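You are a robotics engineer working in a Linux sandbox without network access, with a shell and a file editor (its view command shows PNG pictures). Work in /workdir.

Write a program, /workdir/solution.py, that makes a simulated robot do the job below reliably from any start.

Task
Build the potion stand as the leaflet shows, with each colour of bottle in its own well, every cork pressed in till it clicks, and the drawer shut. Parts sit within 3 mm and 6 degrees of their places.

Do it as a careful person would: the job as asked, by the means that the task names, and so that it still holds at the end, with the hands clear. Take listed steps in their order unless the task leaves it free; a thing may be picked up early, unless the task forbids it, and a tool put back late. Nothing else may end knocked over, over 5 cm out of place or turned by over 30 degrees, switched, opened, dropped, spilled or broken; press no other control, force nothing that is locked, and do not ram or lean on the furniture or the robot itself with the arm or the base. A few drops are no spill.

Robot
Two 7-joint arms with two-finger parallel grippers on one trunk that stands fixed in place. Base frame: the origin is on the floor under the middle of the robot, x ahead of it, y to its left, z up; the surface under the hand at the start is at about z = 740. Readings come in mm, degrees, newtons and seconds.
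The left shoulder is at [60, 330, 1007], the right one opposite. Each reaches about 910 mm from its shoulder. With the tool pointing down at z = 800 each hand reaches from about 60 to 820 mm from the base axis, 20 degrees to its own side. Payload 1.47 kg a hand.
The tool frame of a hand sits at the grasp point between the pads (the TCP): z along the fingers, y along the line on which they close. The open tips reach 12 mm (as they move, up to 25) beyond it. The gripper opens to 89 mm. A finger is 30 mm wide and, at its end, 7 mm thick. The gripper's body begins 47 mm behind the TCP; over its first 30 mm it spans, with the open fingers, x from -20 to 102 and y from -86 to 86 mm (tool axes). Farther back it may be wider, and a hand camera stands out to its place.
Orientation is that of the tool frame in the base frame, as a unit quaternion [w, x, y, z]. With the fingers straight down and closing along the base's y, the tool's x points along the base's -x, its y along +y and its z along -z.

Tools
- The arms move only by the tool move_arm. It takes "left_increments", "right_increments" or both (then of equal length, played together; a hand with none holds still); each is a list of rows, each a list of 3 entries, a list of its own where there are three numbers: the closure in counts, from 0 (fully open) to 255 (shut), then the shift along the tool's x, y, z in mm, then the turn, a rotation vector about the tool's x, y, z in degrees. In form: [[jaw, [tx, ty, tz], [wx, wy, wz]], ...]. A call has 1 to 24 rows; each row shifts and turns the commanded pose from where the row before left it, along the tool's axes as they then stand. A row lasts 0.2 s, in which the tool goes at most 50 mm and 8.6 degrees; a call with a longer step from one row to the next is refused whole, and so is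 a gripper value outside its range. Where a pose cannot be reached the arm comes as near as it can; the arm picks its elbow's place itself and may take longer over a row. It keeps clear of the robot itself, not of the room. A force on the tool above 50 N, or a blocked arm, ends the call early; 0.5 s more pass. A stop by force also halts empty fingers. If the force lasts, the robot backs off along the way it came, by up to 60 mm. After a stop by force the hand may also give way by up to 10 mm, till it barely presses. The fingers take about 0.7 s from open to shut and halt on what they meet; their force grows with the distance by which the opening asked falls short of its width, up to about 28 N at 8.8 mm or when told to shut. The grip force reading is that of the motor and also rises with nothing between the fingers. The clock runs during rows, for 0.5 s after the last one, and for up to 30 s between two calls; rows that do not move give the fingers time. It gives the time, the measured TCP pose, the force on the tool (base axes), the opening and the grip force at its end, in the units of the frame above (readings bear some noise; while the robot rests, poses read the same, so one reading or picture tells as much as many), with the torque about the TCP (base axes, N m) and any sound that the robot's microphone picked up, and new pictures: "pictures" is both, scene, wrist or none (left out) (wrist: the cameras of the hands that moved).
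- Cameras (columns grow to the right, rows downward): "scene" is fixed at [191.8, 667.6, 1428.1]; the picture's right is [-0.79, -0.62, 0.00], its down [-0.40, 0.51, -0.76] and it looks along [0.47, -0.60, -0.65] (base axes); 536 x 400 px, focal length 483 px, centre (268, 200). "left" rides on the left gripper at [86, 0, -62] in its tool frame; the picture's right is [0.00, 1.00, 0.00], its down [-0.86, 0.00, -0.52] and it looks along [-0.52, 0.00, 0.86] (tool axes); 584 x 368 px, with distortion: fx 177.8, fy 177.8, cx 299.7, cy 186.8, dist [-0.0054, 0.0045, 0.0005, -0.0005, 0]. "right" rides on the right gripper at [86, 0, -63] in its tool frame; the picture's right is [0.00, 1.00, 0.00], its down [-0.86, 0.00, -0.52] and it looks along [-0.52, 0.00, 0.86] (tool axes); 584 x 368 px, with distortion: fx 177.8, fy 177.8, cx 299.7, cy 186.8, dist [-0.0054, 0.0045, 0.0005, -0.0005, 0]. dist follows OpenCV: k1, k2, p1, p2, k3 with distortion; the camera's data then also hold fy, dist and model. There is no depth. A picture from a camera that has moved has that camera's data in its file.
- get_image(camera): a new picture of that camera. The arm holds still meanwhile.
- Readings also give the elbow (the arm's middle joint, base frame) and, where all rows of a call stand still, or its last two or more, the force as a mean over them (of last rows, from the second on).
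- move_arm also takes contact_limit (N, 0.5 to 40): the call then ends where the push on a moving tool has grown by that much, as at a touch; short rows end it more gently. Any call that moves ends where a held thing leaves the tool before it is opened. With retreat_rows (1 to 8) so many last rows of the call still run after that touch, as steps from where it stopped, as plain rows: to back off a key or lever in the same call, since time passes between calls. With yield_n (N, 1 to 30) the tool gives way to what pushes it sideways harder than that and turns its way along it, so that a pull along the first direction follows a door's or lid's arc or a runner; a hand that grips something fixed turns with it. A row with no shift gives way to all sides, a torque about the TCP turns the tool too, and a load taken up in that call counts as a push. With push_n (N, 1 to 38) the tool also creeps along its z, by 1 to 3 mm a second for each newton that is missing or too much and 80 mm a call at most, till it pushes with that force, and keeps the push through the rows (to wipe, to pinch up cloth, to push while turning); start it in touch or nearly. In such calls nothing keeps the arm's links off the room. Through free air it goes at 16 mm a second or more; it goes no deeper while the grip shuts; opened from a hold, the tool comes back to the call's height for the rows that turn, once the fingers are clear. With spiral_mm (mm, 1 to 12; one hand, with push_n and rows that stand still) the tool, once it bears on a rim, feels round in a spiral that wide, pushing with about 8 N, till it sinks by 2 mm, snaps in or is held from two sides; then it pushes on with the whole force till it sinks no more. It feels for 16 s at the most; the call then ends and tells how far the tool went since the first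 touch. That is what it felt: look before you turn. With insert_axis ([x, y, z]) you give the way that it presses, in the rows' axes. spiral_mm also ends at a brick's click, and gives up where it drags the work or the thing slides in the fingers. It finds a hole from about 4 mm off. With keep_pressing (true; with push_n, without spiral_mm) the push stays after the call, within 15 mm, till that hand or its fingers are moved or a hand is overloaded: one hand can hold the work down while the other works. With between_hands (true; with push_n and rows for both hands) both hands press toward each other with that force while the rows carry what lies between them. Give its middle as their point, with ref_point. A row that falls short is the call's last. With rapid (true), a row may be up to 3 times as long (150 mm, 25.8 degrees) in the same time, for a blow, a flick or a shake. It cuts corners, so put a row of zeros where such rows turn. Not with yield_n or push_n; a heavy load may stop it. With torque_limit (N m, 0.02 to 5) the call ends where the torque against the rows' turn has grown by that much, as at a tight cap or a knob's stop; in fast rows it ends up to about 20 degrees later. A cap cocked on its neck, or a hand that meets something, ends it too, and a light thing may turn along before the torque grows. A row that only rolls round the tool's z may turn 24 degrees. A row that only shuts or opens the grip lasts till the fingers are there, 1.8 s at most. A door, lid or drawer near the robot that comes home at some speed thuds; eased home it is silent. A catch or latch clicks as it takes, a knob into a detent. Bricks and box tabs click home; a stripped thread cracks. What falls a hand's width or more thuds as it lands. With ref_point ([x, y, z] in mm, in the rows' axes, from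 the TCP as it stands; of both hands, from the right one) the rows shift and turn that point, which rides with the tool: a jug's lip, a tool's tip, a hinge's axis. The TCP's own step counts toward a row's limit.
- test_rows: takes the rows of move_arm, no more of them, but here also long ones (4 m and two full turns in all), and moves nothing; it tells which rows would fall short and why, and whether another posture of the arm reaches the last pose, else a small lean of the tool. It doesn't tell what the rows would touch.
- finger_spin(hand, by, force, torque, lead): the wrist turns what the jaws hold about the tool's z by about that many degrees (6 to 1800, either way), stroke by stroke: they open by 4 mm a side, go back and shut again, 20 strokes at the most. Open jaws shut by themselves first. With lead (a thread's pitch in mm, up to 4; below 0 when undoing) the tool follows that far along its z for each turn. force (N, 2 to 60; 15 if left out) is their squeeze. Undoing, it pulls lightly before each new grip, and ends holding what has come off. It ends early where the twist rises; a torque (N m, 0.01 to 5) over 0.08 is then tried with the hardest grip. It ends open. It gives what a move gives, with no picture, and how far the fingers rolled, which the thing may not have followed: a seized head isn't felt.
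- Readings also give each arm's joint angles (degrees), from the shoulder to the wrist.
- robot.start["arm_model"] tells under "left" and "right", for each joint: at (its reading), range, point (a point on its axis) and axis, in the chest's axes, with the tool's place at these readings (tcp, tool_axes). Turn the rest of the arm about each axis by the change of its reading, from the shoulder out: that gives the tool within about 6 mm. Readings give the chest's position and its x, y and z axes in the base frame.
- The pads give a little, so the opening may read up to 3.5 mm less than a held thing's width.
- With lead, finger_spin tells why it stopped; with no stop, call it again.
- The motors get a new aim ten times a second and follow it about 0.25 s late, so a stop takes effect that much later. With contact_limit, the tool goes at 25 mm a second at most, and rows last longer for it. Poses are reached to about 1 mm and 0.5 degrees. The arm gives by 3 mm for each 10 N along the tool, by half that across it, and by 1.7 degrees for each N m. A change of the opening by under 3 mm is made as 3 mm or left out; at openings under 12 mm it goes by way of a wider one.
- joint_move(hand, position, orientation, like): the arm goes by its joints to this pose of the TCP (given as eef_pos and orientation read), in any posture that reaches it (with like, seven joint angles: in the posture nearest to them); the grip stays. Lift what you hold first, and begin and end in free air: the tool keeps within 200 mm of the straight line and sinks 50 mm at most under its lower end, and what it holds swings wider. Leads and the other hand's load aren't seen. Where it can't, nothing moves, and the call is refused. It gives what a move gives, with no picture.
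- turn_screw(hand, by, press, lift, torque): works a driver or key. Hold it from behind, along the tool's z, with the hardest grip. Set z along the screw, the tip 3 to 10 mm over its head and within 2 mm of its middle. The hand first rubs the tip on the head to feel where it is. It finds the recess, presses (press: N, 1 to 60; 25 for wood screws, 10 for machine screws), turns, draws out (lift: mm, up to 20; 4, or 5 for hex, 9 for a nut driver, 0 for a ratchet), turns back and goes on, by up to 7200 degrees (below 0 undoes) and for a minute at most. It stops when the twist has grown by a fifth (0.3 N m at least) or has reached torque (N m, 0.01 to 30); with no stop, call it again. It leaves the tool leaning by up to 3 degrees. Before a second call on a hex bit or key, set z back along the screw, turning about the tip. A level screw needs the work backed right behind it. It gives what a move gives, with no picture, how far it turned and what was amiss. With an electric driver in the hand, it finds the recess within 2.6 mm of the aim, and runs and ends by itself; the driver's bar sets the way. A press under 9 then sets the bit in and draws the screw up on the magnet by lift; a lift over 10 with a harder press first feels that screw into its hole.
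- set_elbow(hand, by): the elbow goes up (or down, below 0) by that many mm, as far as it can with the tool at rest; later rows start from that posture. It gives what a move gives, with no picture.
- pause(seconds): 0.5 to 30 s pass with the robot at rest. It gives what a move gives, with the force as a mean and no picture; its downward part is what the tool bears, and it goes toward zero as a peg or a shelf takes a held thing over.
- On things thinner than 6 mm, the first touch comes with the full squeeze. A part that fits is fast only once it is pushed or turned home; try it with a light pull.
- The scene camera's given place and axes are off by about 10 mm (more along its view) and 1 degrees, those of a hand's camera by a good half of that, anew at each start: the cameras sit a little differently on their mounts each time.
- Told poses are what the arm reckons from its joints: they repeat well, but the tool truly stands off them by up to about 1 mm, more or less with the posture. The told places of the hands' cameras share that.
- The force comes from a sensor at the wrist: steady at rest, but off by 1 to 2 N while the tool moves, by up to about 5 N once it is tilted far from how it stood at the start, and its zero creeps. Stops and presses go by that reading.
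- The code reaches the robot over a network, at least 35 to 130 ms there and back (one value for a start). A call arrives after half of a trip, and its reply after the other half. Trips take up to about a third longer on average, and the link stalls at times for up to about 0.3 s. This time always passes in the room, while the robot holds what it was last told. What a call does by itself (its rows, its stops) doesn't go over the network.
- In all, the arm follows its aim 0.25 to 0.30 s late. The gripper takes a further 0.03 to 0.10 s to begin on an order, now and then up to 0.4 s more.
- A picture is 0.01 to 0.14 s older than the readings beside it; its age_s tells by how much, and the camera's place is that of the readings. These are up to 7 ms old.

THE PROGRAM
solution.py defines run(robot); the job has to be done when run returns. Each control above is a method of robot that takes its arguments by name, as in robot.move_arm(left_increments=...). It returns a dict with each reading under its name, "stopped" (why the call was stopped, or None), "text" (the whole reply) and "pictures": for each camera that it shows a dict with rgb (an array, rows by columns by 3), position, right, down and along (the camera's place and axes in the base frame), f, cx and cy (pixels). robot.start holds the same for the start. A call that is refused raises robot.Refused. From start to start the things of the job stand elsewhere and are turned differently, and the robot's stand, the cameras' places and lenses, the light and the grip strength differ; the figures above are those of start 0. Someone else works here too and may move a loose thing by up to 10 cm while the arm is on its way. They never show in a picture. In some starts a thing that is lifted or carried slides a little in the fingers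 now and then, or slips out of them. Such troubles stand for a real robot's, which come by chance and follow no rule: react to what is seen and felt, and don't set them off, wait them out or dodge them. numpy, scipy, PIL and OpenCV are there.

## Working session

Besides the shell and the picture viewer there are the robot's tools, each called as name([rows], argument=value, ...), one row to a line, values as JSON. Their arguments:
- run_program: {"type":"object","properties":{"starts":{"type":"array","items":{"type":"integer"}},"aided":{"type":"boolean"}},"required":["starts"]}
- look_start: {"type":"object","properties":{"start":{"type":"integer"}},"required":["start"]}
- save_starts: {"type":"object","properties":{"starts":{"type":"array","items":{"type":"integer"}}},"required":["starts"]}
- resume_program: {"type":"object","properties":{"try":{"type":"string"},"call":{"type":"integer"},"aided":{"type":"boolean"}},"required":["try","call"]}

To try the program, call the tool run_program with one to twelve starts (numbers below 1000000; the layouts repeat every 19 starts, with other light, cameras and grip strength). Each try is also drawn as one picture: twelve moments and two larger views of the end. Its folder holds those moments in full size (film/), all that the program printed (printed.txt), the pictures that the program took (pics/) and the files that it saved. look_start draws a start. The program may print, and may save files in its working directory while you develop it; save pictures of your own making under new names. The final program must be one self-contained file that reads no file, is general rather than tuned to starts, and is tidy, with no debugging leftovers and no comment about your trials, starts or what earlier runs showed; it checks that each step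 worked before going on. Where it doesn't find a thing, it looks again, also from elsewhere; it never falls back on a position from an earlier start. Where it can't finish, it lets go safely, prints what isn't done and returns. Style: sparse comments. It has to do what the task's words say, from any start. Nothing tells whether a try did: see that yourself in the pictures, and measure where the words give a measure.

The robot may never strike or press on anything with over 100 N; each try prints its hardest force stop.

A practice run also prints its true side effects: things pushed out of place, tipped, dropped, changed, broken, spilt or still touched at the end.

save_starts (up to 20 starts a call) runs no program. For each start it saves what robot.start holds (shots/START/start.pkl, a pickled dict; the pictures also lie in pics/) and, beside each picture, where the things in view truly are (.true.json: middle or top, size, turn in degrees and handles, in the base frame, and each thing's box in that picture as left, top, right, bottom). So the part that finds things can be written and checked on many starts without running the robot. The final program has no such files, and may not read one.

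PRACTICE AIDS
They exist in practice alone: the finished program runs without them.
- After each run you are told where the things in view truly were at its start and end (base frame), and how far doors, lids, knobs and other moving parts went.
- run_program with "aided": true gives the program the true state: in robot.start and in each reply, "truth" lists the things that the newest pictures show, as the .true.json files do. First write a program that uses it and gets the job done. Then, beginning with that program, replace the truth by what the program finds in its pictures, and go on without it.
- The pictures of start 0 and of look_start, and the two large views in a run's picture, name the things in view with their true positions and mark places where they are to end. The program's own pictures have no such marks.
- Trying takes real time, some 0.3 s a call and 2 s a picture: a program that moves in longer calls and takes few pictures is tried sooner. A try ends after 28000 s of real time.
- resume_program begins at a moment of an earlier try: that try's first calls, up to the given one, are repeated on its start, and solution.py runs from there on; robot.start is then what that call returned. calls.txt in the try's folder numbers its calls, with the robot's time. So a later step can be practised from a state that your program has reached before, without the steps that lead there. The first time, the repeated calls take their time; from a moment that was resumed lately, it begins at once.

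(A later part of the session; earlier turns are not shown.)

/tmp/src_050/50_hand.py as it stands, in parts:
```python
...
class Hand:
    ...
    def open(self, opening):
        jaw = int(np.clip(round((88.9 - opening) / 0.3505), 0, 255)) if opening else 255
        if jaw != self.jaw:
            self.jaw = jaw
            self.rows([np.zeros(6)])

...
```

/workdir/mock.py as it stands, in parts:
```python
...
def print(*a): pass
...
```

```bash
cd /workdir; sed -n 290,345p runs/051_start133/calls.txt | tr '\n' ';'; echo; echo; sed -n 294,318p runs/051_start131/calls.txt | tr '\n' ';'; echo; sed -n '/pick sign/,/slipped/p' runs/039_start101/trace.txt runs/026_start35/trace.txt | cut -c1-160; python - <<'E'
import cv2,numpy as np,glob
run='051_start133'
ims=[cv2.imread(glob.glob(f'runs/{run}/pics/{n}_*.png')[0]) for n in (308,309,315,316)]
cv2.imwrite('v/m.png',np.vstack([np.hstack(ims[:2]),np.hstack(ims[2:])]))
E
```

```text
290 394.8 s move_arm;291 396.4 s move_arm;292 397.7 s move_arm;293 400.2 s joint_move;294 401.8 s joint_move;295 403.3 s joint_move;296 404.4 s pause;297 406.4 s joint_move;298 407.9 s pause;299 409.8 s joint_move;300 412.2 s joint_move;301 413.2 s pause;302 415.7 s joint_move;303 418.1 s joint_move;304 419.9 s joint_move;305 421.6 s joint_move;306 422.6 s pause;307 422.7 s get_image;308 425.3 s joint_move;309 427.0 s joint_move;310 428.8 s joint_move;311 430.5 s joint_move;312 432.3 s joint_move;313 433.2 s move_arm;314 433.3 s get_image;315 435.0 s joint_move;316 436.1 s pause;317 436.1 s get_image;318 438.3 s joint_move;319 439.9 s move_arm;320 440.0 s get_image;321 453.7 s move_arm;322 455.5 s joint_move;323 457.2 s joint_move;324 458.9 s joint_move;325 460.6 s joint_move;326 462.4 s joint_move;327 463.4 s move_arm;328 463.4 s get_image;329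 464.7 s move_arm;330 466.5 s move_arm;331 467.5 s move_arm;332 469.1 s move_arm;333 470.1 s move_arm;334 471.5 s joint_move;335 473.0 s joint_move;336 473.9 s move_arm;337 477.5 s move_arm;338 478.5 s move_arm;339 480.1 s move_arm;340 481.4 s move_arm;341 482.8 s joint_move;342 484.3 s joint_move;343 485.8 s joint_move;344 486.8 s pause;345 486.9 s get_image;

294 440.4 s move_arm;295 440.5 s get_image;296 458.3 s joint_move;297 460.0 s joint_move;298 461.6 s joint_move;299 463.2 s joint_move;300 464.4 s pause;301 464.5 s get_image;302 466.4 s joint_move;303 468.7 s joint_move;304 469.8 s pause;305 472.4 s move_arm;306 474.2 s joint_move;307 476.0 s joint_move;308 477.8 s joint_move;309 479.6 s joint_move;310 481.5 s joint_move;311 483.1 s move_arm;312 483.2 s get_image;313 485.3 s joint_move;314 487.0 s joint_move;315 488.2 s pause;316 489.9 s joint_move;317 492.3 s joint_move;318 493.4 s pause;
[267 385s] pick sign r tilt0 az2 cam-0.0 room8.0 +16
[272 392s] confirm 0.86 92 [ 0.   0.5 -0.   0.  -0.2 -0.1]
[275 396s] closed 2.7 3 [ 0.2 -0.1 -0.5  0.   0.4  0.2] [-0.6 -0.4  0.5]
[277 399s] TROUBLE the sign slipped out of the right hand False
[290 412s] pick sign r tilt15 az-29 cam-0.1 room8.0 +16
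[297 435s] confirm 0.7 138 [-1.1 -0.6 -0.   0.   0.5  0. ]
[300 439s] closed 4.7 3 [-0.1 -0.3  0.2  0.4  0.1 -0.4] [ 0.  -0.9 -0.2]
[301 441s] insert r tilt0 az19 cam0.0 room8.0 +9
[305 447s] roam left True 4
[305 447s] watch 4.86 [ 63.4  61.2   0.   59.8  93.1 -58.4  25.8]
[305 447s] roam left True 4
[313 459s]   part [41 74 74 74 74 47 38]
[313 459s] measure 0.86 947 0.75 164 [ 0.4  0.4  0.7 -0.  -0.  -0.1] [-0.3 -0.4  7.3 -0.3  9.8 -0.1]
[317 462s]   part [75  0  0  0  0  0  0]
[317 462s] measure 0.84 1058 0.77 184 [ 0.1  0.2  0.7 -0.  -0.  -0. ] [0.1 0.1 0.  0.5 0.  0.1]
[318 464s] aside [-0.3  0.1  0. ]
[319 468s] peck [ 0.3  0.8 11.7 -0.1 -0.1  0.2] [0.  0.1 1.3] True
[320 469s] aside [-0.4 -0.2  0. ]
[322 474s] peck [-0.   0.2 -0.1 -0.  -0.1 -0.3] [-0.6 -0.1  2.6] False
[324 474s]   part [74  0  0  0  0  0  0]
[324 474s] measure 0.8 1053 0.74 148 [ 0.1  0.1  0.6 -0.  -0.  -0.1] [ 0.4  0.3 -0.2  0.3 -0.   0.1]
[324 474s] short [0.  0.1]
[328 477s]   part [76  0  0]
[328 477s] measure 0.82 1112 0.76 204 [-0.   0.   0.6 -0.  -0.  -0.2] [-0.1  0.1 -0.   0.1  0.3  0.1]
[328 477s] sits sign [ 0.1  0.2 -0.   0.1  0.4 -0. ]
[328 477s] pick cork of the yellow bottle r tilt0 az117 cam-0.0 room1.2 +16
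[329 484s] roam left True None
[329 484s] roam left True None
[342 509s] confirm 0.56 30 [ 0.1  1.1 -0.  -0.  -0.  -1.1]
[345 514s] closed 20.7 20.7 [-0.2 -0.1  0.2 -0.   0.1 -0.1] [-0.3 -1.   0.3]
[346 515s] set down r tilt0 az-0 cam-0.0 room1.9 +9 [ 503.8 -203.4  753.5]
[364 541s] found cork of the yellow bottle [ 504.3 -202.5  753. ] [-1. -0. -0.] 0.79
[364 541s] pick drawer r tilt0 az60 cam0.0 room7.2 +16
[373 554s] confirm 0.91 274 [-0.1 -0.6 -0.  -0.2 -0.   0.2]
[376 558s] closed 3.9 3.8 [ 0.1  0.1 -0.   0.1 -0.  -0.2] [-0.1 -0.7  0.2]
[377 560s] insert r tilt0 az-39 cam0.0 room2.2 +9
[384 570s] watch 3.46 [11.1 45.7 -0.  65.1 50.9 92.6 62.3]
[390 579s]   part [90  0  0  0  0  0  0]
[390 579s] measure 0.8 1036 0.9 274 [ 0.   0.1  0.6  0.   0.  -0.2] [-0.1 -0.  -0.4 -0.   0.1  0.1]
[394 582s]   part [85  0  0  0  0  0  0]
[394 582s] measure 0.81 921 0.85 239 [-0.2 -0.   0.7  0.   0.  -0.1] [ 0.5 -0.1  0.   0.  -0.1  0.1]
[395 584s] aside [ 0.   0.1 -0.4]
[397 591s] peck [ 0.8 -0.2  0.5 -0.2 -0.1 -0. ] [ 0.   0.  -0.2] False
[399 591s]   part [91  0  0  0  0  0  0]
[399 591s] measure 0.8 926 0.91 118 [-0.   0.2  0.6  0.   0.  -0.1] [-0.3  0.   0.5  0.2 -0.   0. ]
[399 591s] short [-0.8 -0.7]
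[401 594s] shove l tilt35 az-1 cam-0.6 room8.0 +2
[413 615s] pushed [-0.4 -0.3  0.4] [-0.6  0.5  0.3] None []
[418 618s]   part [73  0  0]
[418 618s] measure 0.76 599 0.77 130 [-0.8 -0.6  0.5  0.  -0.   0.3] [25.9 -0.9 -0.8 -0.  -0.   0.5]
[418 618s] sits drawer [ 0.2  0.1  0.1 -0.   0.   0.1]
[418 618s] pick yellow bottle l tilt20 az-79 cam-0.3 room8.0 +16
[426 629s] confirm 0.75 85 [-0.3  0.3  0.1 -0.1  0.2  0.1]
[429 633s] closed 24.2 23.2 [-0.4 -0.2  0.6 -0.1 -0.1 -0.2] [0.6 0.4 0.4]
[430 635s] insert l tilt20 az-1 cam-0.3 room8.0 +9
[430 635s] roam left False False
[430 635s] roam left True 3
[439 648s] watch 2.29 [ -2.5  42.7  -0.   74.4  44.2  97.5 -40.8]
[446 659s]   part [72  0  0  0  0  0  0]
[446 659s] measure 0.78 1902 0.73 75 [ 0.7  0.2  0.4  0.   0.  -0.3] [ 1.1 -0.2  0.4  0.2 -1.2 -0.1]
[450 662s]   part [64 64 65 38 46 46 42]
[450 662s] measure 0.78 1823 0.64 96 [ 0.3 -0.   0.4  0.   0.1 -0.1] [-0.7 -0.4  0.2 -0.   1.   0.1]
[451 664s] aside [-0.1 -0.2  0. ]
[453 668s] peck [ 0.2  0.1 -0.5  0.2 -0.2 -0. ] [ 0.3 -0.2  0.5] False
[455 668s]   part [59 59 59 44 40 40 25]
[455 668s] measure 0.78 1779 0.6 74 [ 0.  -0.   0.5  0.   0.1 -0.1] [-0.1  0.  -0.5 -0.4  1.2  0.2]
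[455 668s] short [-0.2]
[459 671s]   part [69 70 70]
[459 671s] measure 0.77 1823 0.71 94 [ 0.2 -0.2  0.4  0.   0.1 -0. ] [ 0.6 -0.1 -0.6  0.3 -0.4 -0.1]
[459 671s] sits yellow bottle [ 0.6  0.1 -0.5  0.3 -0.4 -0.2]
[459 671s] pick pink bottle l tilt45 az42 cam0.7 room8.0 +16
[469 686s] confirm 0.06 81 [ 0.2 -0.8 -0.   0.1  0.  -0. ]
[469 686s] confirm 0.25 81 [-10.5  15.7   0.   -0.    0.1  -0.2]
[469 686s] TROUBLE the pink bottle isn't where it was False
[481 701s] found pink bottle [654.4 244.6 745.6] [-0.  0.  1.] 0.7
[481 701s] pick pink bottle l tilt45 az40 cam0.7 room8.0 +16
[488 712s] confirm 0.62 81 [ 0.7 -0.1  0.1  0.2 -0.1  0.1]
[491 716s] closed 23.0 23.2 [ 0.8 -0.1  0.2 -0.1 -0.2  0. ] [1.1 0.5 0.4]
[492 718s] insert l tilt45 az-1 cam0.7 room1.5 +9
[495 723s] roam left False False
[495 723s] roam left True 3
[499 731s] watch 2.73 [  0.   53.5  -0.   62.4  55.8  80.  155.3]
[507 742s]   part [53 65 63 45 44 44 43]
[507 742s] measure 0.78 1217 0.67 146 [ 0.2 -0.2  0.4 -0.  -0.  -0. ] [-0.   1.4  0.1  0.8  1.3  1.2]
[511 746s]   part [66 66 58 48 47 47 46]
[511 746s] measure 0.79 1148 0.69 144 [ 0.2 -0.2  0.4 -0.  -0.  -0.2] [ 0.4 -0.2 -0.5 -0.  -1.6 -0.1]
[512 748s] aside [ 0.2  0.  -0. ]
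[514 751s] peck [ 0.2  0.  -0.3 -0.  -0.1  0.1] [-0.3  0.   1.4] False
[516 751s]   part [65 65 65 51 51 49 43]
[516 751s] measure 0.78 1193 0.66 132 [ 0.  -0.3  0.3  0.  -0.  -0.1] [0.2 0.  0.  0.4 0.7 0.3]
[516 751s] short [-0.1]
[520 755s]   part [68 68 68]
[520 755s] measure 0.75 1416 0.69 162 [-0.1  0.   0.4 -0.  -0.1 -0.2] [ 0.5  0.8 -0.2  0.3 -0.5 -0.2]
[520 755s] sits pink bottle [ 0.5  0.3 -0.2  0.3 -0.5 -0.1]
[520 755s] pick green bottle l tilt45 az-20 cam0.7 room4.3 +16
[526 763s] confirm 0.68 81 [ 1.5 -0.  -0.1 -0.  -0.7  0. ]
[529 767s] closed 23.0 23.2 [ 0.   0.4  0.4 -0.2  0.1  0.1] [0.9 0.5 0.6]
[530 769s] insert l tilt45 az-1 cam0.7 room3.5 +9
[530 769s] roam left False False
[533 775s] roam left True 4
[539 784s] watch 2.75 [  5.9  41.2   0.   69.6  22.7  96.2 -51.1]
[546 794s]   part [66 66 66 45 45 41 42]
[546 794s] measure 0.73 1366 0.68 148 [-0.1 -0.3  0.5 -0.  -0.1 -0.3] [-0.9  0.7 -0.3  0.3 -0.6  0.6]
[550 798s]   part [70  0  0  0  0  0  0]
[550 798s] measure 0.74 1284 0.7 126 [-0.1 -0.1  0.5 -0.  -0.1 -0. ] [-0.1  0.1 -0.2  0.2  0.8  0.2]
[551 799s] aside [-0.2  0.   0. ]
[553 803s] peck [ 0.1 -0.3 -0.6  0.1 -0.1  0.1] [-0.5  0.5  1.7] False
[555 803s]   part [65 65 64 53 47 46 48]
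[555 803s] measure 0.72 1302 0.66 108 [-0.1 -0.1  0.5 -0.  -0.1  0. ] [ 0.2  0.2 -0.1 -0.1  0.2 -0.1]
[555 803s] short [-0.3]
[559 807s]   part [71  0  0]
[559 807s] measure 0.74 1466 0.71 131 [-0.1  0.3  0.4 -0.  -0.1  0. ] [ 0.8 -0.4 -0.3 -0.1 -1.1 -0. ]
[559 807s] sits green bottle [ 0.6 -0.6 -0.4 -0.  -1.1 -0.2]
[559 807s] pick red bottle l tilt45 az-88 cam0.7 room2.6 +16
[568 820s] confirm 0.82 73 [-0.8 -0.1  0.   0.1  0.  -0.9]
[571 824s] closed 23.8 23.2 [ 0.5  0.   0.3 -0.1 -0.1 -0.3] [0.7 0.4 0.2]
[572 826s] insert l tilt45 az-41 cam-0.7 room1.4 +9
[572 826s] roam left False False
[575 831s] roam left True 4
[581 839s] watch 2.41 [  10.9   10.    -0.   130.    58.    36.3 -108.2]
[586 846s]   part [59 65 65 36 36 34 42]
[586 846s] measure 0.71 1925 0.66 79 [-0.2  0.3  0.7  0.   0.1 -0.1] [-3.  -0.4  1.1 -0.4  0.9  0.5]
[590 850s]   part [68 68 68 46 48 47 49]
[590 850s] measure 0.71 1725 0.69 114 [-0.3  0.1  0.5  0.   0.   0. ] [ 0.8 -0.5  0.2 -0.1 -0.9  0.3]
[591 852s] aside [-0.3 -0.1  0. ]
[593 855s] peck [  0.1  -0.2  -0.1  -0.1  -0.1 -40.1] [-0.1 -0.3  1. ] False
[595 855s]   part [74  0  0  0  0  0  0]
[595 855s] measure 0.71 1657 0.74 100 [-0.  -0.   0.5  0.   0.   0.1] [-0.1  0.1 -0.2 -0.3  0.2  0.3]
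[595 855s] short [0.1]
[599 859s]   part [68 67 68]
[599 859s] measure 0.73 1877 0.69 146 [-0.1 -0.   0.4  0.1 -0.  -0.1] [-0.8  0.  -0.1  0.4  0.5 -0. ]
[599 859s] sits red bottle [-0.7 -0.3 -0.2  0.4  0.6  0. ]
[599 859s] pick blue bottle l tilt45 az-3 cam0.7 room8.0 +16
[605 868s] confirm 0.72 81 [ 0.9  0.3 -0.1 -0.  -0.4 -0.1]
[608 872s] closed 22.6 23.2 [ 0.2 -0.5  0.3 -0.1 -0.1 -0.1] [0.6 0.5 0.4]
[609 874s] insert l tilt45 az39 cam0.7 room1.2 +9
[612 879s] roam left False False
[612 879s] roam left True 4
[618 890s] roam right True 2
[618 890s] watch 3.45 [-12.2  35.1   0.  110.2  84.1  72.  126.6]
[618 890s] roam right True 2
[625 900s]   part [58 65 65 64 43 44 44]
[625 900s] measure 0.72 1948 0.67 103 [ 0.6 -0.1  0.5 -0.  -0.   0. ] [-3.1  0.3  1.   0.5 -0.1  0.6]
[629 904s]   part [68 69 68 58 50 53 53]
[629 904s] measure 0.72 1826 0.67 103 [-0.  -0.   0.6 -0.  -0.1 -0.1] [-0.6  0.3  0.3  0.   0.2  0.2]
[630 906s] aside [0.  0.4 0. ]
[631 909s] peck [ 0.2 -0.   3.9  0.2 -0.1 40. ] [0.  0.8 0.7] True
[632 910s] aside [0.  0.5 0. ]
[633 912s] peck [ 0.2 -0.2  3.7  0.2 -0.1 40. ] [0.1 0.6 0.6] True
[634 912s] aside [0.  0.4 0. ]
[635 914s] peck [ 0.2 -0.2  3.5  0.2 -0.1 40. ] [-0.1  0.6  0.8] True
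[636 915s] aside [-0.1  0.   0. ]
[638 918s] peck [ 0.4  0.7 -0.3  0.  -0.1 40. ] [0.  0.1 1.3] False
[640 918s]   part [71  0  0  0  0  0  0]
[640 918s] measure 0.71 1771 0.71 86 [ 0.1 -0.1  0.5 -0.  -0.1  0. ] [ 0.5  0.3 -0.2 -0.5  0.8 -0.4]
[640 918s] short [0.4]
[644 922s]   part [62 65 59]
[644 922s] measure 0.73 2189 0.64 127 [-0.1 -0.2  0.5 -0.  -0.  -0.1] [-0.2  0.3  0.1  0.5  0.6 -0.1]
[644 922s] sits blue bottle [-0.4  0.3  0.2  0.5  0.5  0.1]
[644 922s] pick cork of the yellow bottle l tilt30 az-52 cam-0.5 room1.3 +16
[645 926s] roam left False False
[645 926s] roam right True 2
[654 939s] confirm 0.81 33 [ 1.6  0.3  0.  -0.   0.   2.1]
[657 943s] closed 14.8 14.6 [ 0.4 -0.1  0.1 -0.1 -0.   0.1] [0.4 0.  0.4]
[658 944s] insert l tilt60 az-1 cam0.9 room8.0 +9
[662 949s] REFUSED left 2 [ 27.8  24.4   0.4 101.7  78.5  -9.7   2.4] [ 39.2  29.3   2.9  90.1  93.5 -29.7 -41.6]
[666 955s] watch 3.75 [  3.4  51.3  -0.   60.5  56.3  79.7 160.5]
[671 962s]   part [77  0  0  0  0  0  0]
[671 962s] measure 0.75 1352 0.79 48 [ 0.2  0.4  0.6 -0.  -0.   0. ] [ 1.3  0.4 -0.4 -0.3  2.6 -0.1]
[675 966s]   part [70  0  0  0  0  0  0]
[675 966s] measure 0.74 1437 0.71 47 [-0.   0.1  0.5 -0.  -0.1 -0.1] [-0.1  0.3 -0.5  0.3 -1.4  0.7]
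[678 967s]   part [73  0  0  0  0  0  0]
[678 967s] measure 0.74 1426 0.74 51 [-0.2 -0.   0.6 -0.  -0.1 -0. ] [ 0.1 -0.  -0.   0.5 -0.9  0.7]
[679 969s] aside [ 0.3  0.5 -0. ]
[681 973s] peck [ 0.1 -0.2 -1.7 -0.2 -0.5  0. ] [-0.8  0.7  4.5] False
[683 973s]   part [75  0  0  0  0  0  0]
[683 973s] measure 0.72 1381 0.73 46 [-0.1 -0.6  0.4  0.1 -0.  -0. ] [-0.3  0.2  0.3 -0.   1.6  0.2]
[683 973s] short [-1.7]
[685 977s] shove r tilt0 az62 cam0.0 room8.0 +2
[697 997s] touch [0.2 0.1 2.2] [-0.7 -0.9  0.6] []
[698 998s] press [ 0.5  0.4 -0.2] [-1.3 -0.9  3.8] 0
[699 999s] press [ 1.3  0.6 -0.1] [-2.5 -1.7  9.1] 0
[700 1000s] press [ 0.4  0.9 -0.4] [-2.4 -1.9 13. ] 0
[701 1000s] press [ 0.9  0.9 -0.4] [-3.9 -2.  16.4] 0
[702 1001s] press [ 1.5  1.2 -1.8] [-2.5 -1.3 19.2] 1
[703 1002s] press [ 1.5  1.9 -2. ] [-2.5 -1.6 22.4] 1
[707 1007s] pick cork of the pink bottle r tilt45 az10 cam0.7 room1.3 +16
[714 1017s] confirm 0.57 35 [-1.4  0.5 -0.  -0.   0.  -0.3]
[717 1021s] closed 14.8 14.6 [ 0.4  0.7  0.1  0.  -0.   0. ] [-0.2 -1.2  0.3]
[718 1022s] insert r tilt45 az-21 cam-0.7 room5.4 +9
[720 1024s] REFUSED right 2 [ 70.2  26.8   0.1 122.6  95.6 -38.3 -45.7] [ 57.9  19.9   0.6 118.1  46.7  -9.  -61.9]
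[726 1035s] watch 3.98 [   8.8   38.1    0.    89.2   62.1   67.7 -120.8]
[731 1040s]   part [61 69 64 63 36 35 36]
[731 1040s] measure 0.74 2023 0.72 35 [-0.3  0.7  0.5 -0.1 -0.  -0.1] [ 1.6 -0.5  0.4  0.1 -2.3  0.3]
[735 1044s]   part [70  0  0  0  0  0  0]
[735 1044s] measure 0.75 2076 0.67 32 [ 0.1  0.4  0.5 -0.1  0.  -0.1] [ 0.8  0.5  0.3 -0.3 -2.1 -0.1]
[738 1046s]   part [71  0  0  0  0  0  0]
[738 1046s] measure 0.74 2099 0.68 38 [ 0.5  0.3  0.6 -0.1  0.   0. ] [-0.  -0.2 -0.   0.1 -0.6 -0. ]
[739 1047s] aside [-0.3  0.   0. ]
[741 1052s] peck [  0.8   0.1  -1.5  -0.   -0.5 -20. ] [-0.3  0.1  1.2] True
[743 1052s]   part [57 58 66 67 60 31 59]
[743 1052s] measure 0.74 2089 0.66 30 [ 0.5  0.2  0.5 -0.1  0.   0. ] [ 0.2 -0.1  0.1  0.1 -0.1 -0. ]
[743 1052s] short [-1.9]
[745 1055s] shove r tilt0 az-121 cam-0.0 room6.8 +2
[752 1067s] touch [0.4 0.3 1.7] [-0.7 -0.9  0.4] []
[753 1068s] press [ 0.1 -0.1 -0.2] [-0.8 -1.2  4.2] 0
[754 1068s] press [ 0.6  0.2 -0.4] [-2.2 -1.6  9.3] 0
[755 1069s] press [ 1.3  0.4 -0.2] [-3.3 -2.2 12.8] 0
[756 1070s] press [ 1.2  0.5 -0.4] [-3.9 -1.8 17.5] 0
[757 1071s] press [ 1.3  0.8 -2. ] [-2.8 -1.3 19.4] 1
[758 1072s] press [ 1.6  1.4 -2.2] [-2.3 -1.7 22.9] 1
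[762 1077s] pick cork of the green bottle l tilt45 az2 cam0.7 room1.2 +16
[763 1079s] roam left False False
[767 1086s] roam left True 4
[775 1097s] confirm 0.57 33 [ 0.2 -0.8 -0.  -0.   0.   1.9]
[778 1101s] closed 15.2 14.6 [ 0.1 -0.6 -0.1 -0.2  0.1 -0.1] [0.8 0.4 0.1]
[779 1103s] insert l tilt45 az-1 cam-0.7 room8.0 +9
[786 1114s] watch 2.92 [  5.7  40.    0.   65.3  22.9 101.4 -49.1]
[791 1121s]   part [69 69 69 70 30 31 40]
[791 1121s] measure 0.71 1925 0.71 64 [ 0.5 -0.1  0.7 -0.   0.1 -0.2] [ 1.3 -0.7 -0.3 -0.4  0.7  1. ]
[795 1125s]   part [73  0  0  0  0  0  0]
[795 1125s] measure 0.7 1719 0.73 58 [ 0.  -0.1  0.8  0.   0.1  0.1] [-0.7 -0.1 -0.3 -0.4  0.1  0.4]
[796 1126s] aside [ 0.  -0.3  0. ]
[798 1131s] peck [ 0.5 -0.7 -1.7 -0.1 -0.4 -0. ] [-0.1  0.1  0.6] True
< truncated lines 228-401 >
... [-0.4 -0.2 -0.  -0.  -0.   0. ]
[313 464s] confirm 0.24 298 [-18.2   2.4   0.1  -0.2   0.1  -0.9]
[313 464s] TROUBLE the drawer isn't where it was
[341 502s] hunt [ 549.6 -353.8  746.2] [-0. -0.  1.] 0.81 934.89 375.46
[341 502s] found drawer [ 549.6 -353.8  746.2] [-0. -0.  1.] 0.81
[341 502s] pick drawer r tilt1 az21 cam0.0 room7.1 +16
[348 523s] confirm 0.82 237 [-0.1  0.2  0.2  0.   0.5 -0.2]
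[351 527s] closed 4.2 3.8 [ 0.  -0.2 -0.1  0.  -0.2 -0.1] [ 0.2 -0.2 -0.1]
[352 529s] insert r tilt0 az127 cam-0.0 room2.3 +9
[357 536s] roam right False False
[357 536s] roam right True 3
[364 551s] watch 3.6 [10.  44.7 -0.  81.2 63.7 94.7 49.7]
[370 560s]   part [74  0  0  0  0  0  0]
[370 560s] measure 0.73 1104 0.75 334 [0.2 0.3 0.9 0.  0.1 0.2] [ 0.2  0.1  0.1  0.8 -0.8 -0.3]
[374 563s]   part [76  0  0  0  0  0  0]
[374 563s] measure 0.75 936 0.79 270 [ 0.4  0.   0.9 -0.   0.1 -0.3] [-0.1  0.1 -0.   0.1  0.1  0.1]
[377 571s] peck [ 1.1 -0.5 -0.2  0.  -0.2 -0.1] [ 0.  -0.2 -0.2] False
[379 571s]   part [73  0  0  0  0  0  0]
[379 571s] measure 0.76 938 0.76 132 [ 0.  -0.   0.8 -0.   0.1 -0.1] [ 0.  -0.3 -0.2  0.3 -0.1 -0. ]
[379 571s] short [-1.4 -1.2]
[381 574s] shove l tilt35 az-1 cam0.6 room8.0 +2
[392 595s] pushed [ 0.  -0.4  0.2] [-2.4 -0.7 -0.2] None []
[397 598s]   part [76  0  0]
[397 598s] measure 0.75 994 0.78 142 [ 0.  -0.1  0.2 -0.   0.1  0.1] [26.2 -0.5 -1.5 -0.  -0.1  0.2]
[397 598s] sits drawer [-0.2  0.1  0.1  0.  -0.1 -0. ]
[397 598s] pick yellow bottle l tilt45 az-90 cam0.7 room3.1 +16
[406 612s] confirm 0.71 64 [ 0.5  1.5 -0.2 -0.2  0.  -0.1]
[409 616s] closed 22.4 23.2 [-0.4  0.5 -0.1  0.  -0.   0.1] [ 0.5 -1.   0. ]
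[410 618s] insert l tilt45 az-1 cam-0.7 room3.5 +9
[410 618s] roam left False False
[410 618s] roam left True 3
[417 630s] watch 2.68 [ -10.9   30.5   -0.   106.8   54.3   74.9 -137.7]
[426 643s]   part [27 62 62 62 38 37 38]
[426 643s] measure 0.77 1671 0.62 86 [ 0.8 -0.7  0.6  0.   0.1 -0.1] [-1.   0.1  3.8 -0.   1.1  0. ]
[430 647s]   part [69 69 68 35 33 35 36]
[430 647s] measure 0.75 1633 0.68 118 [ 0.2 -0.5  0.5  0.   0.   0. ] [ 0.5 -0.2  0.2 -0.1 -0.9  0.3]
[433 652s] peck [ 0.6 -0.5 -0.4  0.1 -0.1  0. ] [ 0.1 -0.7  0.7] False
[435 652s]   part [72  0  0  0  0  0  0]
[435 652s] measure 0.76 1639 0.72 89 [-0.  -0.2  0.6  0.   0.1  0. ] [-0.5  0.1 -0.3 -0.6 -0.6  0.6]
[435 652s] short [-0.]
[439 656s]   part [74  0  0]
[439 656s] measure 0.73 1805 0.74 142 [-0.1 -0.3  0.5  0.   0.  -0. ] [-0.3 -0.1 -0.2  0.5  0.6 -0.1]
[439 656s] sits yellow bottle [-0.2 -0.1 -0.2  0.5  0.6 -0. ]
[439 656s] pick pink bottle l tilt20 az5 cam-0.3 room8.0 +16
[445 664s] confirm 0.75 86 [ 1.4 -0.   0.   0.2 -0.1 -0.3]
[448 668s] closed 23.6 23.2 [ 0.4  0.4  0.2 -0.1  0.  -0.1] [ 0.2 -0.9 -0.1]
[449 669s] insert l tilt20 az-1 cam-0.3 room1.2 +9
[449 669s] roam left False False
[452 675s] roam left True 3
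[458 686s] watch 2.31 [ -4.8  37.7  -0.   88.1  55.4  77.8 144.6]
[467 700s]   part [77  0  0  0  0  0  0]
[467 700s] measure 0.77 1947 0.76 92 [ 0.  -0.3  0.4 -0.   0.   0.1] [ 0.4  0.4 -0.6 -0.3 -1.4  0.1]
[471 704s]   part [65 65 65 40 53 53 36]
[471 704s] measure 0.75 1819 0.65 94 [ 0.1 -0.2  0.5 -0.   0.1  0.1] [-0.7  0.1  1.   0.1  2.4 -0.1]
[474 706s]   part [64 64 64 43 43 47 36]
[474 706s] measure 0.76 1815 0.65 93 [-0.2 -0.3  0.5 -0.   0.   0.1] [-0.1 -0.4 -0.1  0.2 -0.3 -0. ]
[477 711s] peck [-0.2 -0.2 -0.4  0.1  0.1 -0.2] [ 0.4 -1.1 -0.1] False
[479 711s]   part [65 65 65 43 42 43 31]
[479 711s] measure 0.76 1737 0.66 73 [-0.2 -0.2  0.4 -0.   0.1  0. ] [-0.3  0.  -0.2  0.3 -0.1 -0.1]
[479 711s] short [-0.]
[483 715s]   part [72  0  0]
[483 715s] measure 0.75 1883 0.73 155 [-0.2 -0.3  0.3 -0.   0.   0. ] [ 0.1 -0.  -0.4  0.3  0.3 -0.2]
[483 715s] sits pink bottle [ 0.1  0.1 -0.3  0.3  0.3 -0.1]
[483 715s] pick green bottle r tilt30 az0 cam-0.5 room4.8 +16
[497 738s] confirm 0.63 85 [ 1.1  1.5 -0.  -0.   0.2  0.8]
[500 742s] closed 22.8 23.2 [ 0.  -0.  -0.2 -0.  -0.1 -0.2] [ 0.  -0.4  0.3]
[501 744s] insert r tilt60 az-41 cam0.9 room1.5 +9
[509 758s] watch 2.69 [  16.7   37.4    0.    78.    35.    76.6 -115.4]
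[514 764s]   part [68 69 69 69 44 43 38]
[514 764s] measure 0.71 1777 0.71 132 [-0.1  0.5 -0.  -0.1 -0.  -0.1] [ 0.2  0.5  0.7  0.1 -2.6  0.6]
[518 767s]   part [73  0  0  0  0  0  0]
[518 767s] measure 0.69 1781 0.76 129 [-0.   0.1  0.1 -0.1  0.   0. ] [ 0.5 -0.6  0.1  0.1 -0.  -0.2]
[521 773s] peck [ 0.   0.  -0.1 -0.1  0.  -0.2] [-0.4 -0.3  3.7] False
[523 773s]   part [70  0  0  0  0  0  0]
[523 773s] measure 0.7 1735 0.72 111 [-0.   0.2  0.1 -0.1  0.   0.1] [-0.3 -0.1 -0.2 -0.  -0.2 -0. ]
[523 773s] short [-0.2]
[527 776s]   part [72  0  0]
[527 776s] measure 0.73 1928 0.74 142 [ 0.1 -0.1  0.1 -0.1  0.   0. ] [ 0.2 -0.2 -0.2  0.2  0.1  0. ]
[527 776s] sits green bottle [-0.1 -0.4 -0.4  0.2  0.1  0. ]
[527 776s] pick red bottle r tilt45 az-16 cam0.7 room7.7 +16
[531 782s] confirm 0.58 82 [ 0.7  0.6 -0.1 -0.2 -0.4  0.2]
[534 786s] closed 23.9 23.2 [-0.4  0.3 -0.3 -0.  -0.3 -0.2] [-0.1 -0.5  1.1]
[535 788s] insert r tilt45 az-41 cam0.7 room1.7 +9
[535 788s] roam right False False
[541 799s] roam left True 2
[541 799s] watch 3.43 [ 11.7  25.7   0.  125.7 107.8  60.2 118.7]
[541 799s] roam left True 2
[548 810s]   part [68 68 64 46 42 37 37]
[548 810s] measure 0.67 1884 0.69 100 [ 0.1  0.2  0.5 -0.   0.  -0. ] [ 0.4 -0.2 -0.4  0.6  0.8  0.5]
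[552 814s]   part [58 61 60 50 47 41 38]
[552 814s] measure 0.67 1756 0.59 94 [ 0.1  0.1  0.5 -0.   0.  -0. ] [-0.1  0.4 -0.  -0.8 -1.7 -0.5]
[555 816s]   part [65 64 60 45 50 48 46]
[555 816s] measure 0.67 1756 0.64 97 [ 0.1  0.1  0.5 -0.   0.   0. ] [-0.  -0.1  0.1 -0.2  0.8 -0.1]
[557 821s] peck [-0.4 -0.2  3.5  0.1 -0.2 -0.1] [-0.4 -0.5  0.7] True
[559 823s] peck [-0.2  0.7  5.2  0.1 -0.2 -0.1] [ 0.1 -0.5  1. ] True
[562 827s] peck [ 0.1 -0.2  0.4 -0.1 -0.  -0.2] [-1.2 -1.   4.9] False
[564 827s]   part [67 67 67 45 49 48 47]
[564 827s] measure 0.67 1687 0.67 80 [ 0.1  0.5  0.4 -0.1 -0.  -0.1] [ 0.  -0.3  0.1  0.7  0.6  0.5]
[564 827s] short [0.4]
[568 832s]   part [62 67 67]
[568 832s] measure 0.7 2033 0.7 115 [ 0.2  0.3  0.5 -0.   0.  -0. ] [ 2.6 -1.5  0.1 -1.9 -2.5 -2.4]
[568 832s] sits red bottle [ 2.4 -1.2  0.2 -1.9 -2.5 -2.5]
[568 832s] roam left True 3
[568 832s] watch 2.92 [  17.3   38.4    0.    86.3   36.9   68.7 -120.6]
[568 832s] roam left True 3
[579 850s]   part [65 65 64]
[579 850s] measure 0.71 1676 0.67 159 [ 0.5 -0.1  0.1 -0.1  0.  -0. ] [-2.1  1.3 -0.7  1.7  2.6  2.6]
[579 850s] sits red bottle [ 0.5  0.2 -0.5 -0.2  0.1 -0. ]
[579 850s] pick blue bottle r tilt46 az62 cam0.7 room8.0 +16
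[585 861s] confirm 0.66 78 [ 0.8  0.8 -0.   0.  -0.1 -0.2]
[588 864s] closed 23.9 23.2 [-0.3  0.4 -0.2  0.2 -0.1  0.1] [-1.  -1.2 -0.2]
[589 866s] insert r tilt45 az39 cam0.7 room1.6 +9
[589 866s] roam right False False
[592 872s] roam right True 3
[597 881s] watch 3.0 [ 39.5  11.3   0.  130.6  67.9  19.4 -94.3]
[602 887s]   part [58 58 57 43 38 36 36]
[602 887s] measure 0.65 2172 0.6 116 [ 0.2  0.3  0.1 -0.  -0.  -0.1] [ 0.3 -0.6  0.5 -0.4 -0.5 -0.6]
[606 891s]   part [68 68 68 54 40 37 33]
[606 891s] measure 0.62 2112 0.69 152 [ 0.3  0.1  0.  -0.  -0.  -0.2] [-0.2 -0.  -0.2  0.  -0.3  0. ]
[609 897s] peck [ 0.6 -0.4 -0.2 -0.   0.1  0.1] [-0.8 -0.9  1.7] False
[611 897s]   part [67 67 67 47 46 35 38]
[611 897s] measure 0.62 2125 0.67 138 [ 0.4 -0.1  0.1 -0.  -0.  -0.1] [-0.  -0.  -0.2 -0.2  0.2 -0.2]
[611 897s] short [-0.]
[615 901s]   part [68 68 69]
[615 901s] measure 0.67 2347 0.68 159 [ 0.2 -0.  -0.  -0.  -0.1 -0.1] [ 0.1 -0.2 -0.6  0.2 -0.1 -0.2]
[615 901s] sits blue bottle [ 0.2  0.2 -0.5  0.2 -0.1 -0.2]
[615 901s] pick cork of the yellow bottle l tilt30 az149 cam-0.5 room1.4 +16
[620 911s] confirm 0.78 34 [-0.8  2.   0.3 -0.  -0.   0.3]
[623 915s] closed 14.8 14.6 [ 0.5 -0.3  0.1 -0.   0.   0.1] [ 0.2 -1.3 -0.1]
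[624 916s] insert l tilt60 az-1 cam0.9 room8.0 +9
[634 932s] watch 3.8 [ -0.8  34.   -0.   88.2  56.6  77.1 149.5]
[642 943s]   part [66 67 58 43 40 25 25]
[642 943s] measure 0.69 1529 0.69 42 [ 0.6 -0.2  0.1 -0.  -0.  -0. ] [ 0.8 -1.  -0.7  0.2  0.8 -0.5]
[646 947s]   part [68 70 67 70 48 23  0]
[646 947s] measure 0.71 1549 0.71 36 [ 0.4 -0.   0.1 -0.  -0.  -0.1] [-0.3 -0.2  0.  -0.1  1.1 -0.3]
[649 952s] peck [ 0.  -0.7 -0.1 -0.3 -0.3 -0.1] [-0.1 -0.9  2.4] False
[651 952s]   part [61 63 63 58 47 14 13]
[651 952s] measure 0.63 1571 0.61 33 [ 0.3 -2.8 -0.1  0.2 -0.   0. ] [-1.2  0.8  0.9 -0.1 -0.7  0.5]
[651 952s] short [-1.7]
[653 956s] shove r tilt0 az79 cam0.0 room8.0 +2
[665 975s] touch [-0.1 -0.   2.6] [-0.5 -0.2  0.7] []
[666 976s] press [ 0.3  0.3 -0.4] [-1.2 -0.8  3.9] 0
[667 977s] press [ 0.7  0.5 -0.6] [-1.8 -1.1  8.2] 0
[668 978s] press [ 0.8  0.9 -1. ] [-3.1 -1.4 13.5] 0
[669 978s] press [ 1.2  0.8 -2.1] [-2.3 -0.8 15.8] 1
[670 979s] press [ 1.7  1.4 -2.5] [-3.1 -0.9 20.2] 1
[674 984s] pick cork of the pink bottle l tilt30 az125 cam-0.5 room1.2 +16
[679 992s] confirm 0.7 34 [-0.2  1.9  0.2  0.   0.   0. ]
[682 996s] closed 14.4 14.6 [-0.6  0.5  0.6  0.1  0.1 -0. ] [ 0.3 -1.2  0.4]
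[683 998s] insert l tilt60 az-20 cam0.9 room4.1 +9
[691 1010s] REFUSED left 2 [ 48.4  20.8   2.3  99.1  63.3   2.8 -61.9] [ 63.7  26.6  -1.7  90.9 104.9 -36.3 -83.7]
[694 1014s] watch 2.91 [  -2.7   35.1    0.    81.9   29.    84.6 -131.1]
[701 1024s]   part [65 65 65 45 46 42 45]
[701 1024s] measure 0.71 1412 0.65 59 [ 0.3  1.2  0.  -0.  -0.  -0.2] [-0.1 -0.3  0.  -0.   2.2 -0.3]
[705 1028s]   part [65 66 65 52 44 43 69]
[705 1028s] measure 0.7 1402 0.65 55 [ 0.4  0.8  0.  -0.  -0.  -0.1] [-0.4 -0.3  0.2  0.2 -0.6  0.1]
[708 1033s] peck [ 0.3  0.1 -1.7 -0.1  0.2  0.3] [ 0.4 -1.2  0.1] False
[710 1033s]   part [61 61 64 72 48 24  0]
[710 1033s] measure 0.71 1392 0.72 43 [ 0.3  0.1 -0.1  0.  -0.  -0.1] [-0.8  0.5  0.9 -0.2  2.4 -0.1]
[710 1033s] short [-2.]
[712 1037s] shove r tilt0 az78 cam0.0 room8.0 +2
[725 1058s] touch [-0.5  0.2  3.5] [-0.7 -0.6  0.5] []
[726 1059s] press [ 0.4  0.8 -0.5] [-1.2 -0.2  4.3] 0
[727 1059s] press [ 0.9  0.7 -0.9] [-2.4 -1.2  9.6] 0
[728 1060s] press [ 1.2  0.6 -0.7] [-3.2 -1.4 14.1] 0
[729 1061s] press [ 1.2  1.  -0.9] [-3.9 -1.5 18.2] 0
[730 1062s] press [ 1.2  1.4 -1.4] [-5.2 -2.  23.9] 0
[731 1063s] press [ 1.3  1.3 -2.7] [-3.6 -0.6 25.7] 1
[732 1063s] press [ 1.8  2.3 -2.8] [-4.5 -0.7 30.6] 1
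[736 1070s] pick cork of the green bottle l tilt30 az-160 cam0.5 room1.2 +16
[741 1078s] confirm 0.51 36 [ 1.  -0.1 -0.1  0.  -0.   1.3]
[744 1082s] closed 14.8 14.6 [ 0.3 -0.2 -0.7 -0.1  0.1  0.2] [ 0.4 -1.5  0.4]
[745 1084s] insert l tilt60 az-1 cam-0.9 room6.7 +9
[745 1084s] roam left False False
[753 1097s] watch 3.17 [ 10.3  11.8   0.  101.5  33.1  81.6  61. ]
[759 1105s]   part [45 47 47 37 39 34 35]
[759 1105s] measure 0.65 2046 0.54 53 [ 0.5  0.4  0.7  0.   0.1 -0.1] [ 0.7  0.6 -0.1 -0.2  0.6 -0.2]
[763 1110s]   part [52 51 52 53 52 60 60]
[763 1110s] measure 0.65 1824 0.55 53 [0.  0.3 0.6 0.  0.1 0. ] [ 0.3 -0.   0.3  0.1 -2.1 -0.2]
[766 1112s]   part [51 51 51 50 57 55 46]
[766 1112s] measure 0.64 1812 0.53 53 [0.3 0.  0.6 0.  0.1 0. ] [-0.2 -0.3  0.2  0.1  0.6  0.1]
[769 1118s] peck [ 0.2 -0.  -1.1 -0.2  0.1 -0.1] [ 0.2 -1.1 -0.3] False
[771 1118s]   part [56 49 44 47 28 48  0]
[771 1118s] measure 0.63 1720 0.58 33 [0.1 0.1 0.5 0.  0.1 0. ] [ 0.2  0.4 -0.6 -0.1  1.6 -0.1]
[771 1118s] short [-1.2]
[773 1123s] shove r tilt0 az179 cam0.0 room8.0 +2
[786 1146s] touch [ 0.3 -0.1  1.8] [-0.7 -0.5  0.6] []
[787 1147s] press [ 0.7  0.1 -0.1] [-1.5 -0.9  4.7] 0
[788 1148s] press [ 1.   0.5 -0.2] [-2.6 -1.4 10.8] 0
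[789 1149s] press [ 1.5  1.  -0.3] [-3.5 -1.8 15.6] 0
[790 1149s] press [ 1.7  1.4 -0.6] [-4.3 -2.4 21.3] 0
[791 1150s] press [ 2.   1.1 -2. ] [-4.4 -1.7 23.3] 1
[792 1151s] press [ 1.6  1.5 -2.3] [-4.4 -2.1 27.8] 1
[796 1156s] pick cork of the red bottle l tilt30 az73 cam0.5 room1.9 +16
[807 1176s] confirm 0.51 36 [-1.1 -0.2 -0.  -0.   0.   0.1]
[810 1179s] closed 14.8 14.6 [-0.   0.2  0.1  0.1  0.  -0. ] [ 0.1 -1.5 -0.1]
[811 1181s] insert l tilt60 az-1 cam-0.9 room4.8 +9
[815 1187s] REFUSED left 2 [ 65.3  31.    1.3  98.6  59.9  -8.4 130. ] [ 66.2  35.2   2.  100.1  97.3 -54.5 126.5]
[818 1190s] watch 3.13 [14.3 13.5 -0.  99.5 34.1 79.9 64.2]
[826 1201s]   part [47 55 55 55 38 37 42]
[826 1201s] measure 0.65 1960 0.57 53 [ 0.8  0.5  0.7  0.   0.1 -0.2] [ 1.7 -0.4 -0.   0.3  3.5 -0.3]
[830 1205s]   part [46 49 50 49 49 48 57]
[830 1205s] measure 0.63 1800 0.56 53 [0.2 0.5 0.6 0.  0.1 0.1] [-0.5  0.3  0.  -0.  -2.2 -0.3]
[833 1209s]   part [50 47 49 58 58 50 38]
[833 1209s] measure 0.63 1794 0.53 52 [0.  0.3 0.7 0.  0.1 0. ] [ 1.   0.1 -0.5 -0.  -0.7 -0. ]
[836 1215s] peck [-0.   0.1 -1.   0.2  0.   0. ] [ 0.1 -1.4 -0.3] False
[838 1215s]   part [55 46 52 53 58 55 56]
[838 1215s] measure 0.62 1731 0.58 33 [ 0.4  0.3  0.5  0.   0.  -0.1] [-0.5  0.3  0.4 -0.1  0.5 -0.1]
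[838 1215s] short [-0.8]
[840 1219s] shove r tilt0 az173 cam0.0 room8.0 +2
[841 1220s] roam left True 3
[855 1245s] touch [0.4 0.2 1.6] [-0.9 -0.5  0.3] []
[856 1246s] press [ 0.8  0.7 -0.1] [-1.6 -0.8  4.2] 0
[857 1246s] press [ 1.1  0.4 -0.3] [-2.7 -1.3 10. ] 0
[858 1247s] press [ 1.3  0.8 -0.4] [-3.7 -1.7 14.7] 0
[859 1248s] press [ 1.4  1.4 -0.4] [-4.1 -2.4 19. ] 0
[860 1249s] press [ 1.6  1.3 -0.6] [-6.  -2.6 25.1] 0
[861 1250s] press [ 1.6  1.4 -0.7] [-6.4 -2.9 29.2] 0
[862 1251s] press [ 1.7  1.5 -2.3] [-5.7 -2.9 31.6] 1
[863 1251s] press [ 1.2  1.5 -2.5] [-5.4 -2.6 35.5] 1
[867 1257s] pick cork of the blue bottle l tilt0 az178 cam-0.0 room1.1 +16
[876 1271s] confirm 0.64 34 [-1.3  1.3  0.1  0.   0.   0.5]
[879 1275s] closed 14.8 14.6 [0.1 0.1 0.  0.  0.1 0. ] [ 0.2 -1.7 -0.3]
[880 1277s] insert l tilt90 az-1 cam1.0 room4.4 +9
[885 1285s] watch 2.58 [  3.9  40.2  -0.   63.5   9.6 110.  -73.5]
[890 1292s]   part [69 70 70 44 46 34 39]
[890 1292s] measure 0.68 1197 0.71 55 [ 0.7  0.3  0.3 -0.   0.  -0.3] [-0.1 -0.5 -0.3  0.1 -2.4  0.3]
[894 1296s]   part [72  0  0  0  0  0  0]
[894 1296s] measure 0.66 1346 0.73 51 [ 0.2  0.3  0.3 -0.   0.   0.1] [-0.2 -0.1 -0.3  0.   3.5 -0. ]
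[897 1298s]   part [69 68 62 64 51 51 49]
[897 1298s] measure 0.66 1390 0.68 58 [-0.2  0.2  0.3 -0.   0.   0.2] [ 0.5 -0.2  0.3  0.   0.4  0.2]
[900 1303s] peck [ 0.4  0.3 -1.1 -0.1 -0.1  0. ] [ 0.4 -1.8 -0.6] False
[902 1303s]   part [63 67 69 63  0 56 46]
[902 1303s] measure 0.66 1410 0.63 41 [-0.3  0.1  0.3 -0.   0.   0.1] [ 0.3  0.2 -0.4 -0.   2.4  0. ]
[902 1303s] short [-0.8]
[904 1307s] shove r tilt0 az-148 cam0.0 room8.0 +2
[905 1309s] roam left True 2
[915 1326s] touch [ 0.5 -0.   2.6] [-0.9 -0.4  0.5] []
[916 1327s] press [ 0.3 -0.  -0.2] [-1.1 -0.5  4.3] 0
[917 1328s] press [ 1.2  0.5 -0.6] [-3.1 -1.4 11.1] 0
[918 1329s] press [ 1.4  0.8 -0.6] [-4.7 -1.7 15.6] 0
[919 1330s] press [ 1.5  1.  -0.7] [-5.5 -2.2 20.2] 0
[920 1330s] press [ 1.   1.3 -1.1] [-5.6 -2.4 25.7] 0
[921 1331s] press [ 2.   1.1 -2.1] [-5.7 -1.5 28.7] 1
[922 1332s] press [ 1.6  1.5 -2.3] [-6.2 -1.9 33.2] 1
```

View /workdir/v/m.png

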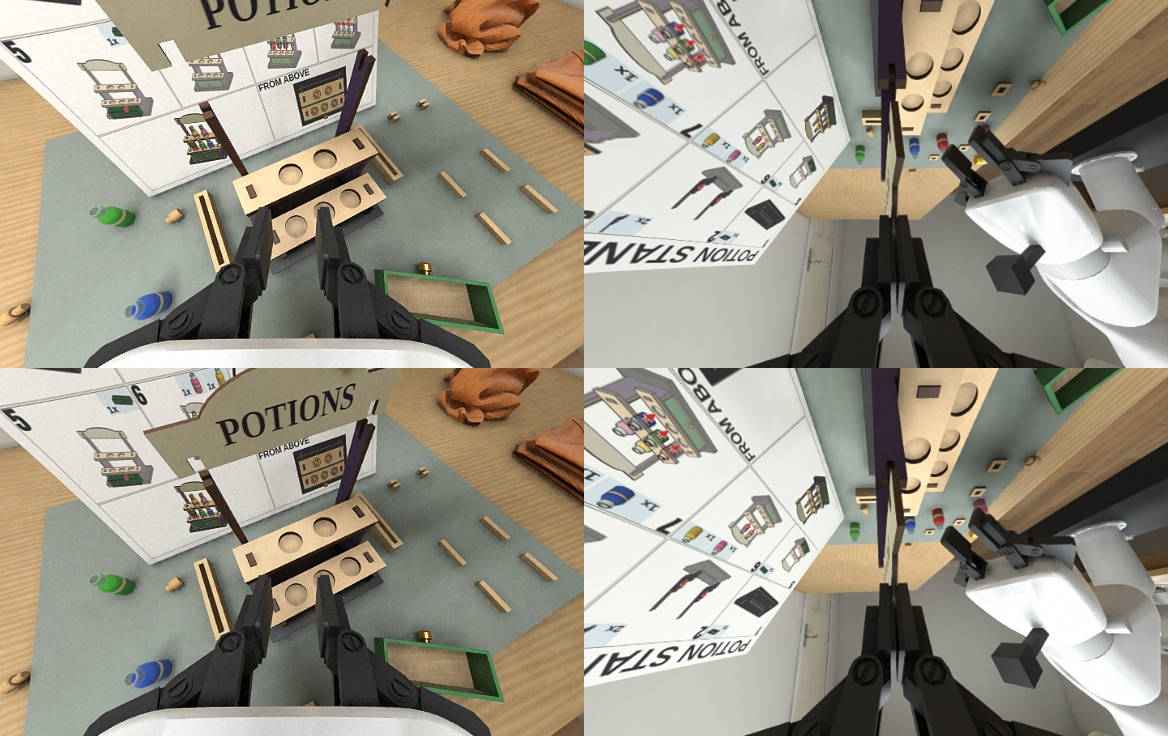

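```bash
cd /workdir; python - <<'E'
import glob,os
for run,a,b in (('051_start133',291,346),('051_start131',296,319)):
    L=[l.split() for l in open(f'runs/{run}/calls.txt') if l[0].isdigit()]
    G=[i for i,l in enumerate(L) if l[3]=='get_image']
    N=sorted(int(os.path.basename(j).split('_')[0]) for j in glob.glob(f'runs/{run}/pics/*.png') if not os.path.basename(j).startswith('000'))
    i,j=G[N.index(a)],G[N.index(b)]
    print(run,len(G),len(N),' '.join(f"{l[1]}{l[3][0]}" for l in L[i:j+1]))
E
```

```text
051_start133 172 172 349.0g 350.3m 351.1m 352.2m 354.1m 355.7j 357.1j 358.1p 359.8j 361.0j 362.0p 366.3j 367.8j 370.2j 371.2p 371.3g 371.4g 373.1m 374.3m 374.4g 374.4g 375.7m 375.7g 375.8g 377.4m 381.8m 382.8m 386.0m 386.9m 389.1m 390.0m 391.4m 392.3m 394.0m 394.8m 396.4m 397.7m 400.2j 401.8j 403.3j 404.4p 406.4j 407.9p 409.8j 412.2j 413.2p 415.7j 418.1j 419.9j 421.6j 422.6p 422.7g
051_start131 176 176 383.4g 384.5m 386.4m 387.7m 389.3m 391.6j 393.2j 394.9j 396.0p 397.5m 398.6j 400.6j 402.2p 405.1j 406.9j 408.0p 410.6j 412.3j 414.1j 416.6j 418.4m 418.6g
```

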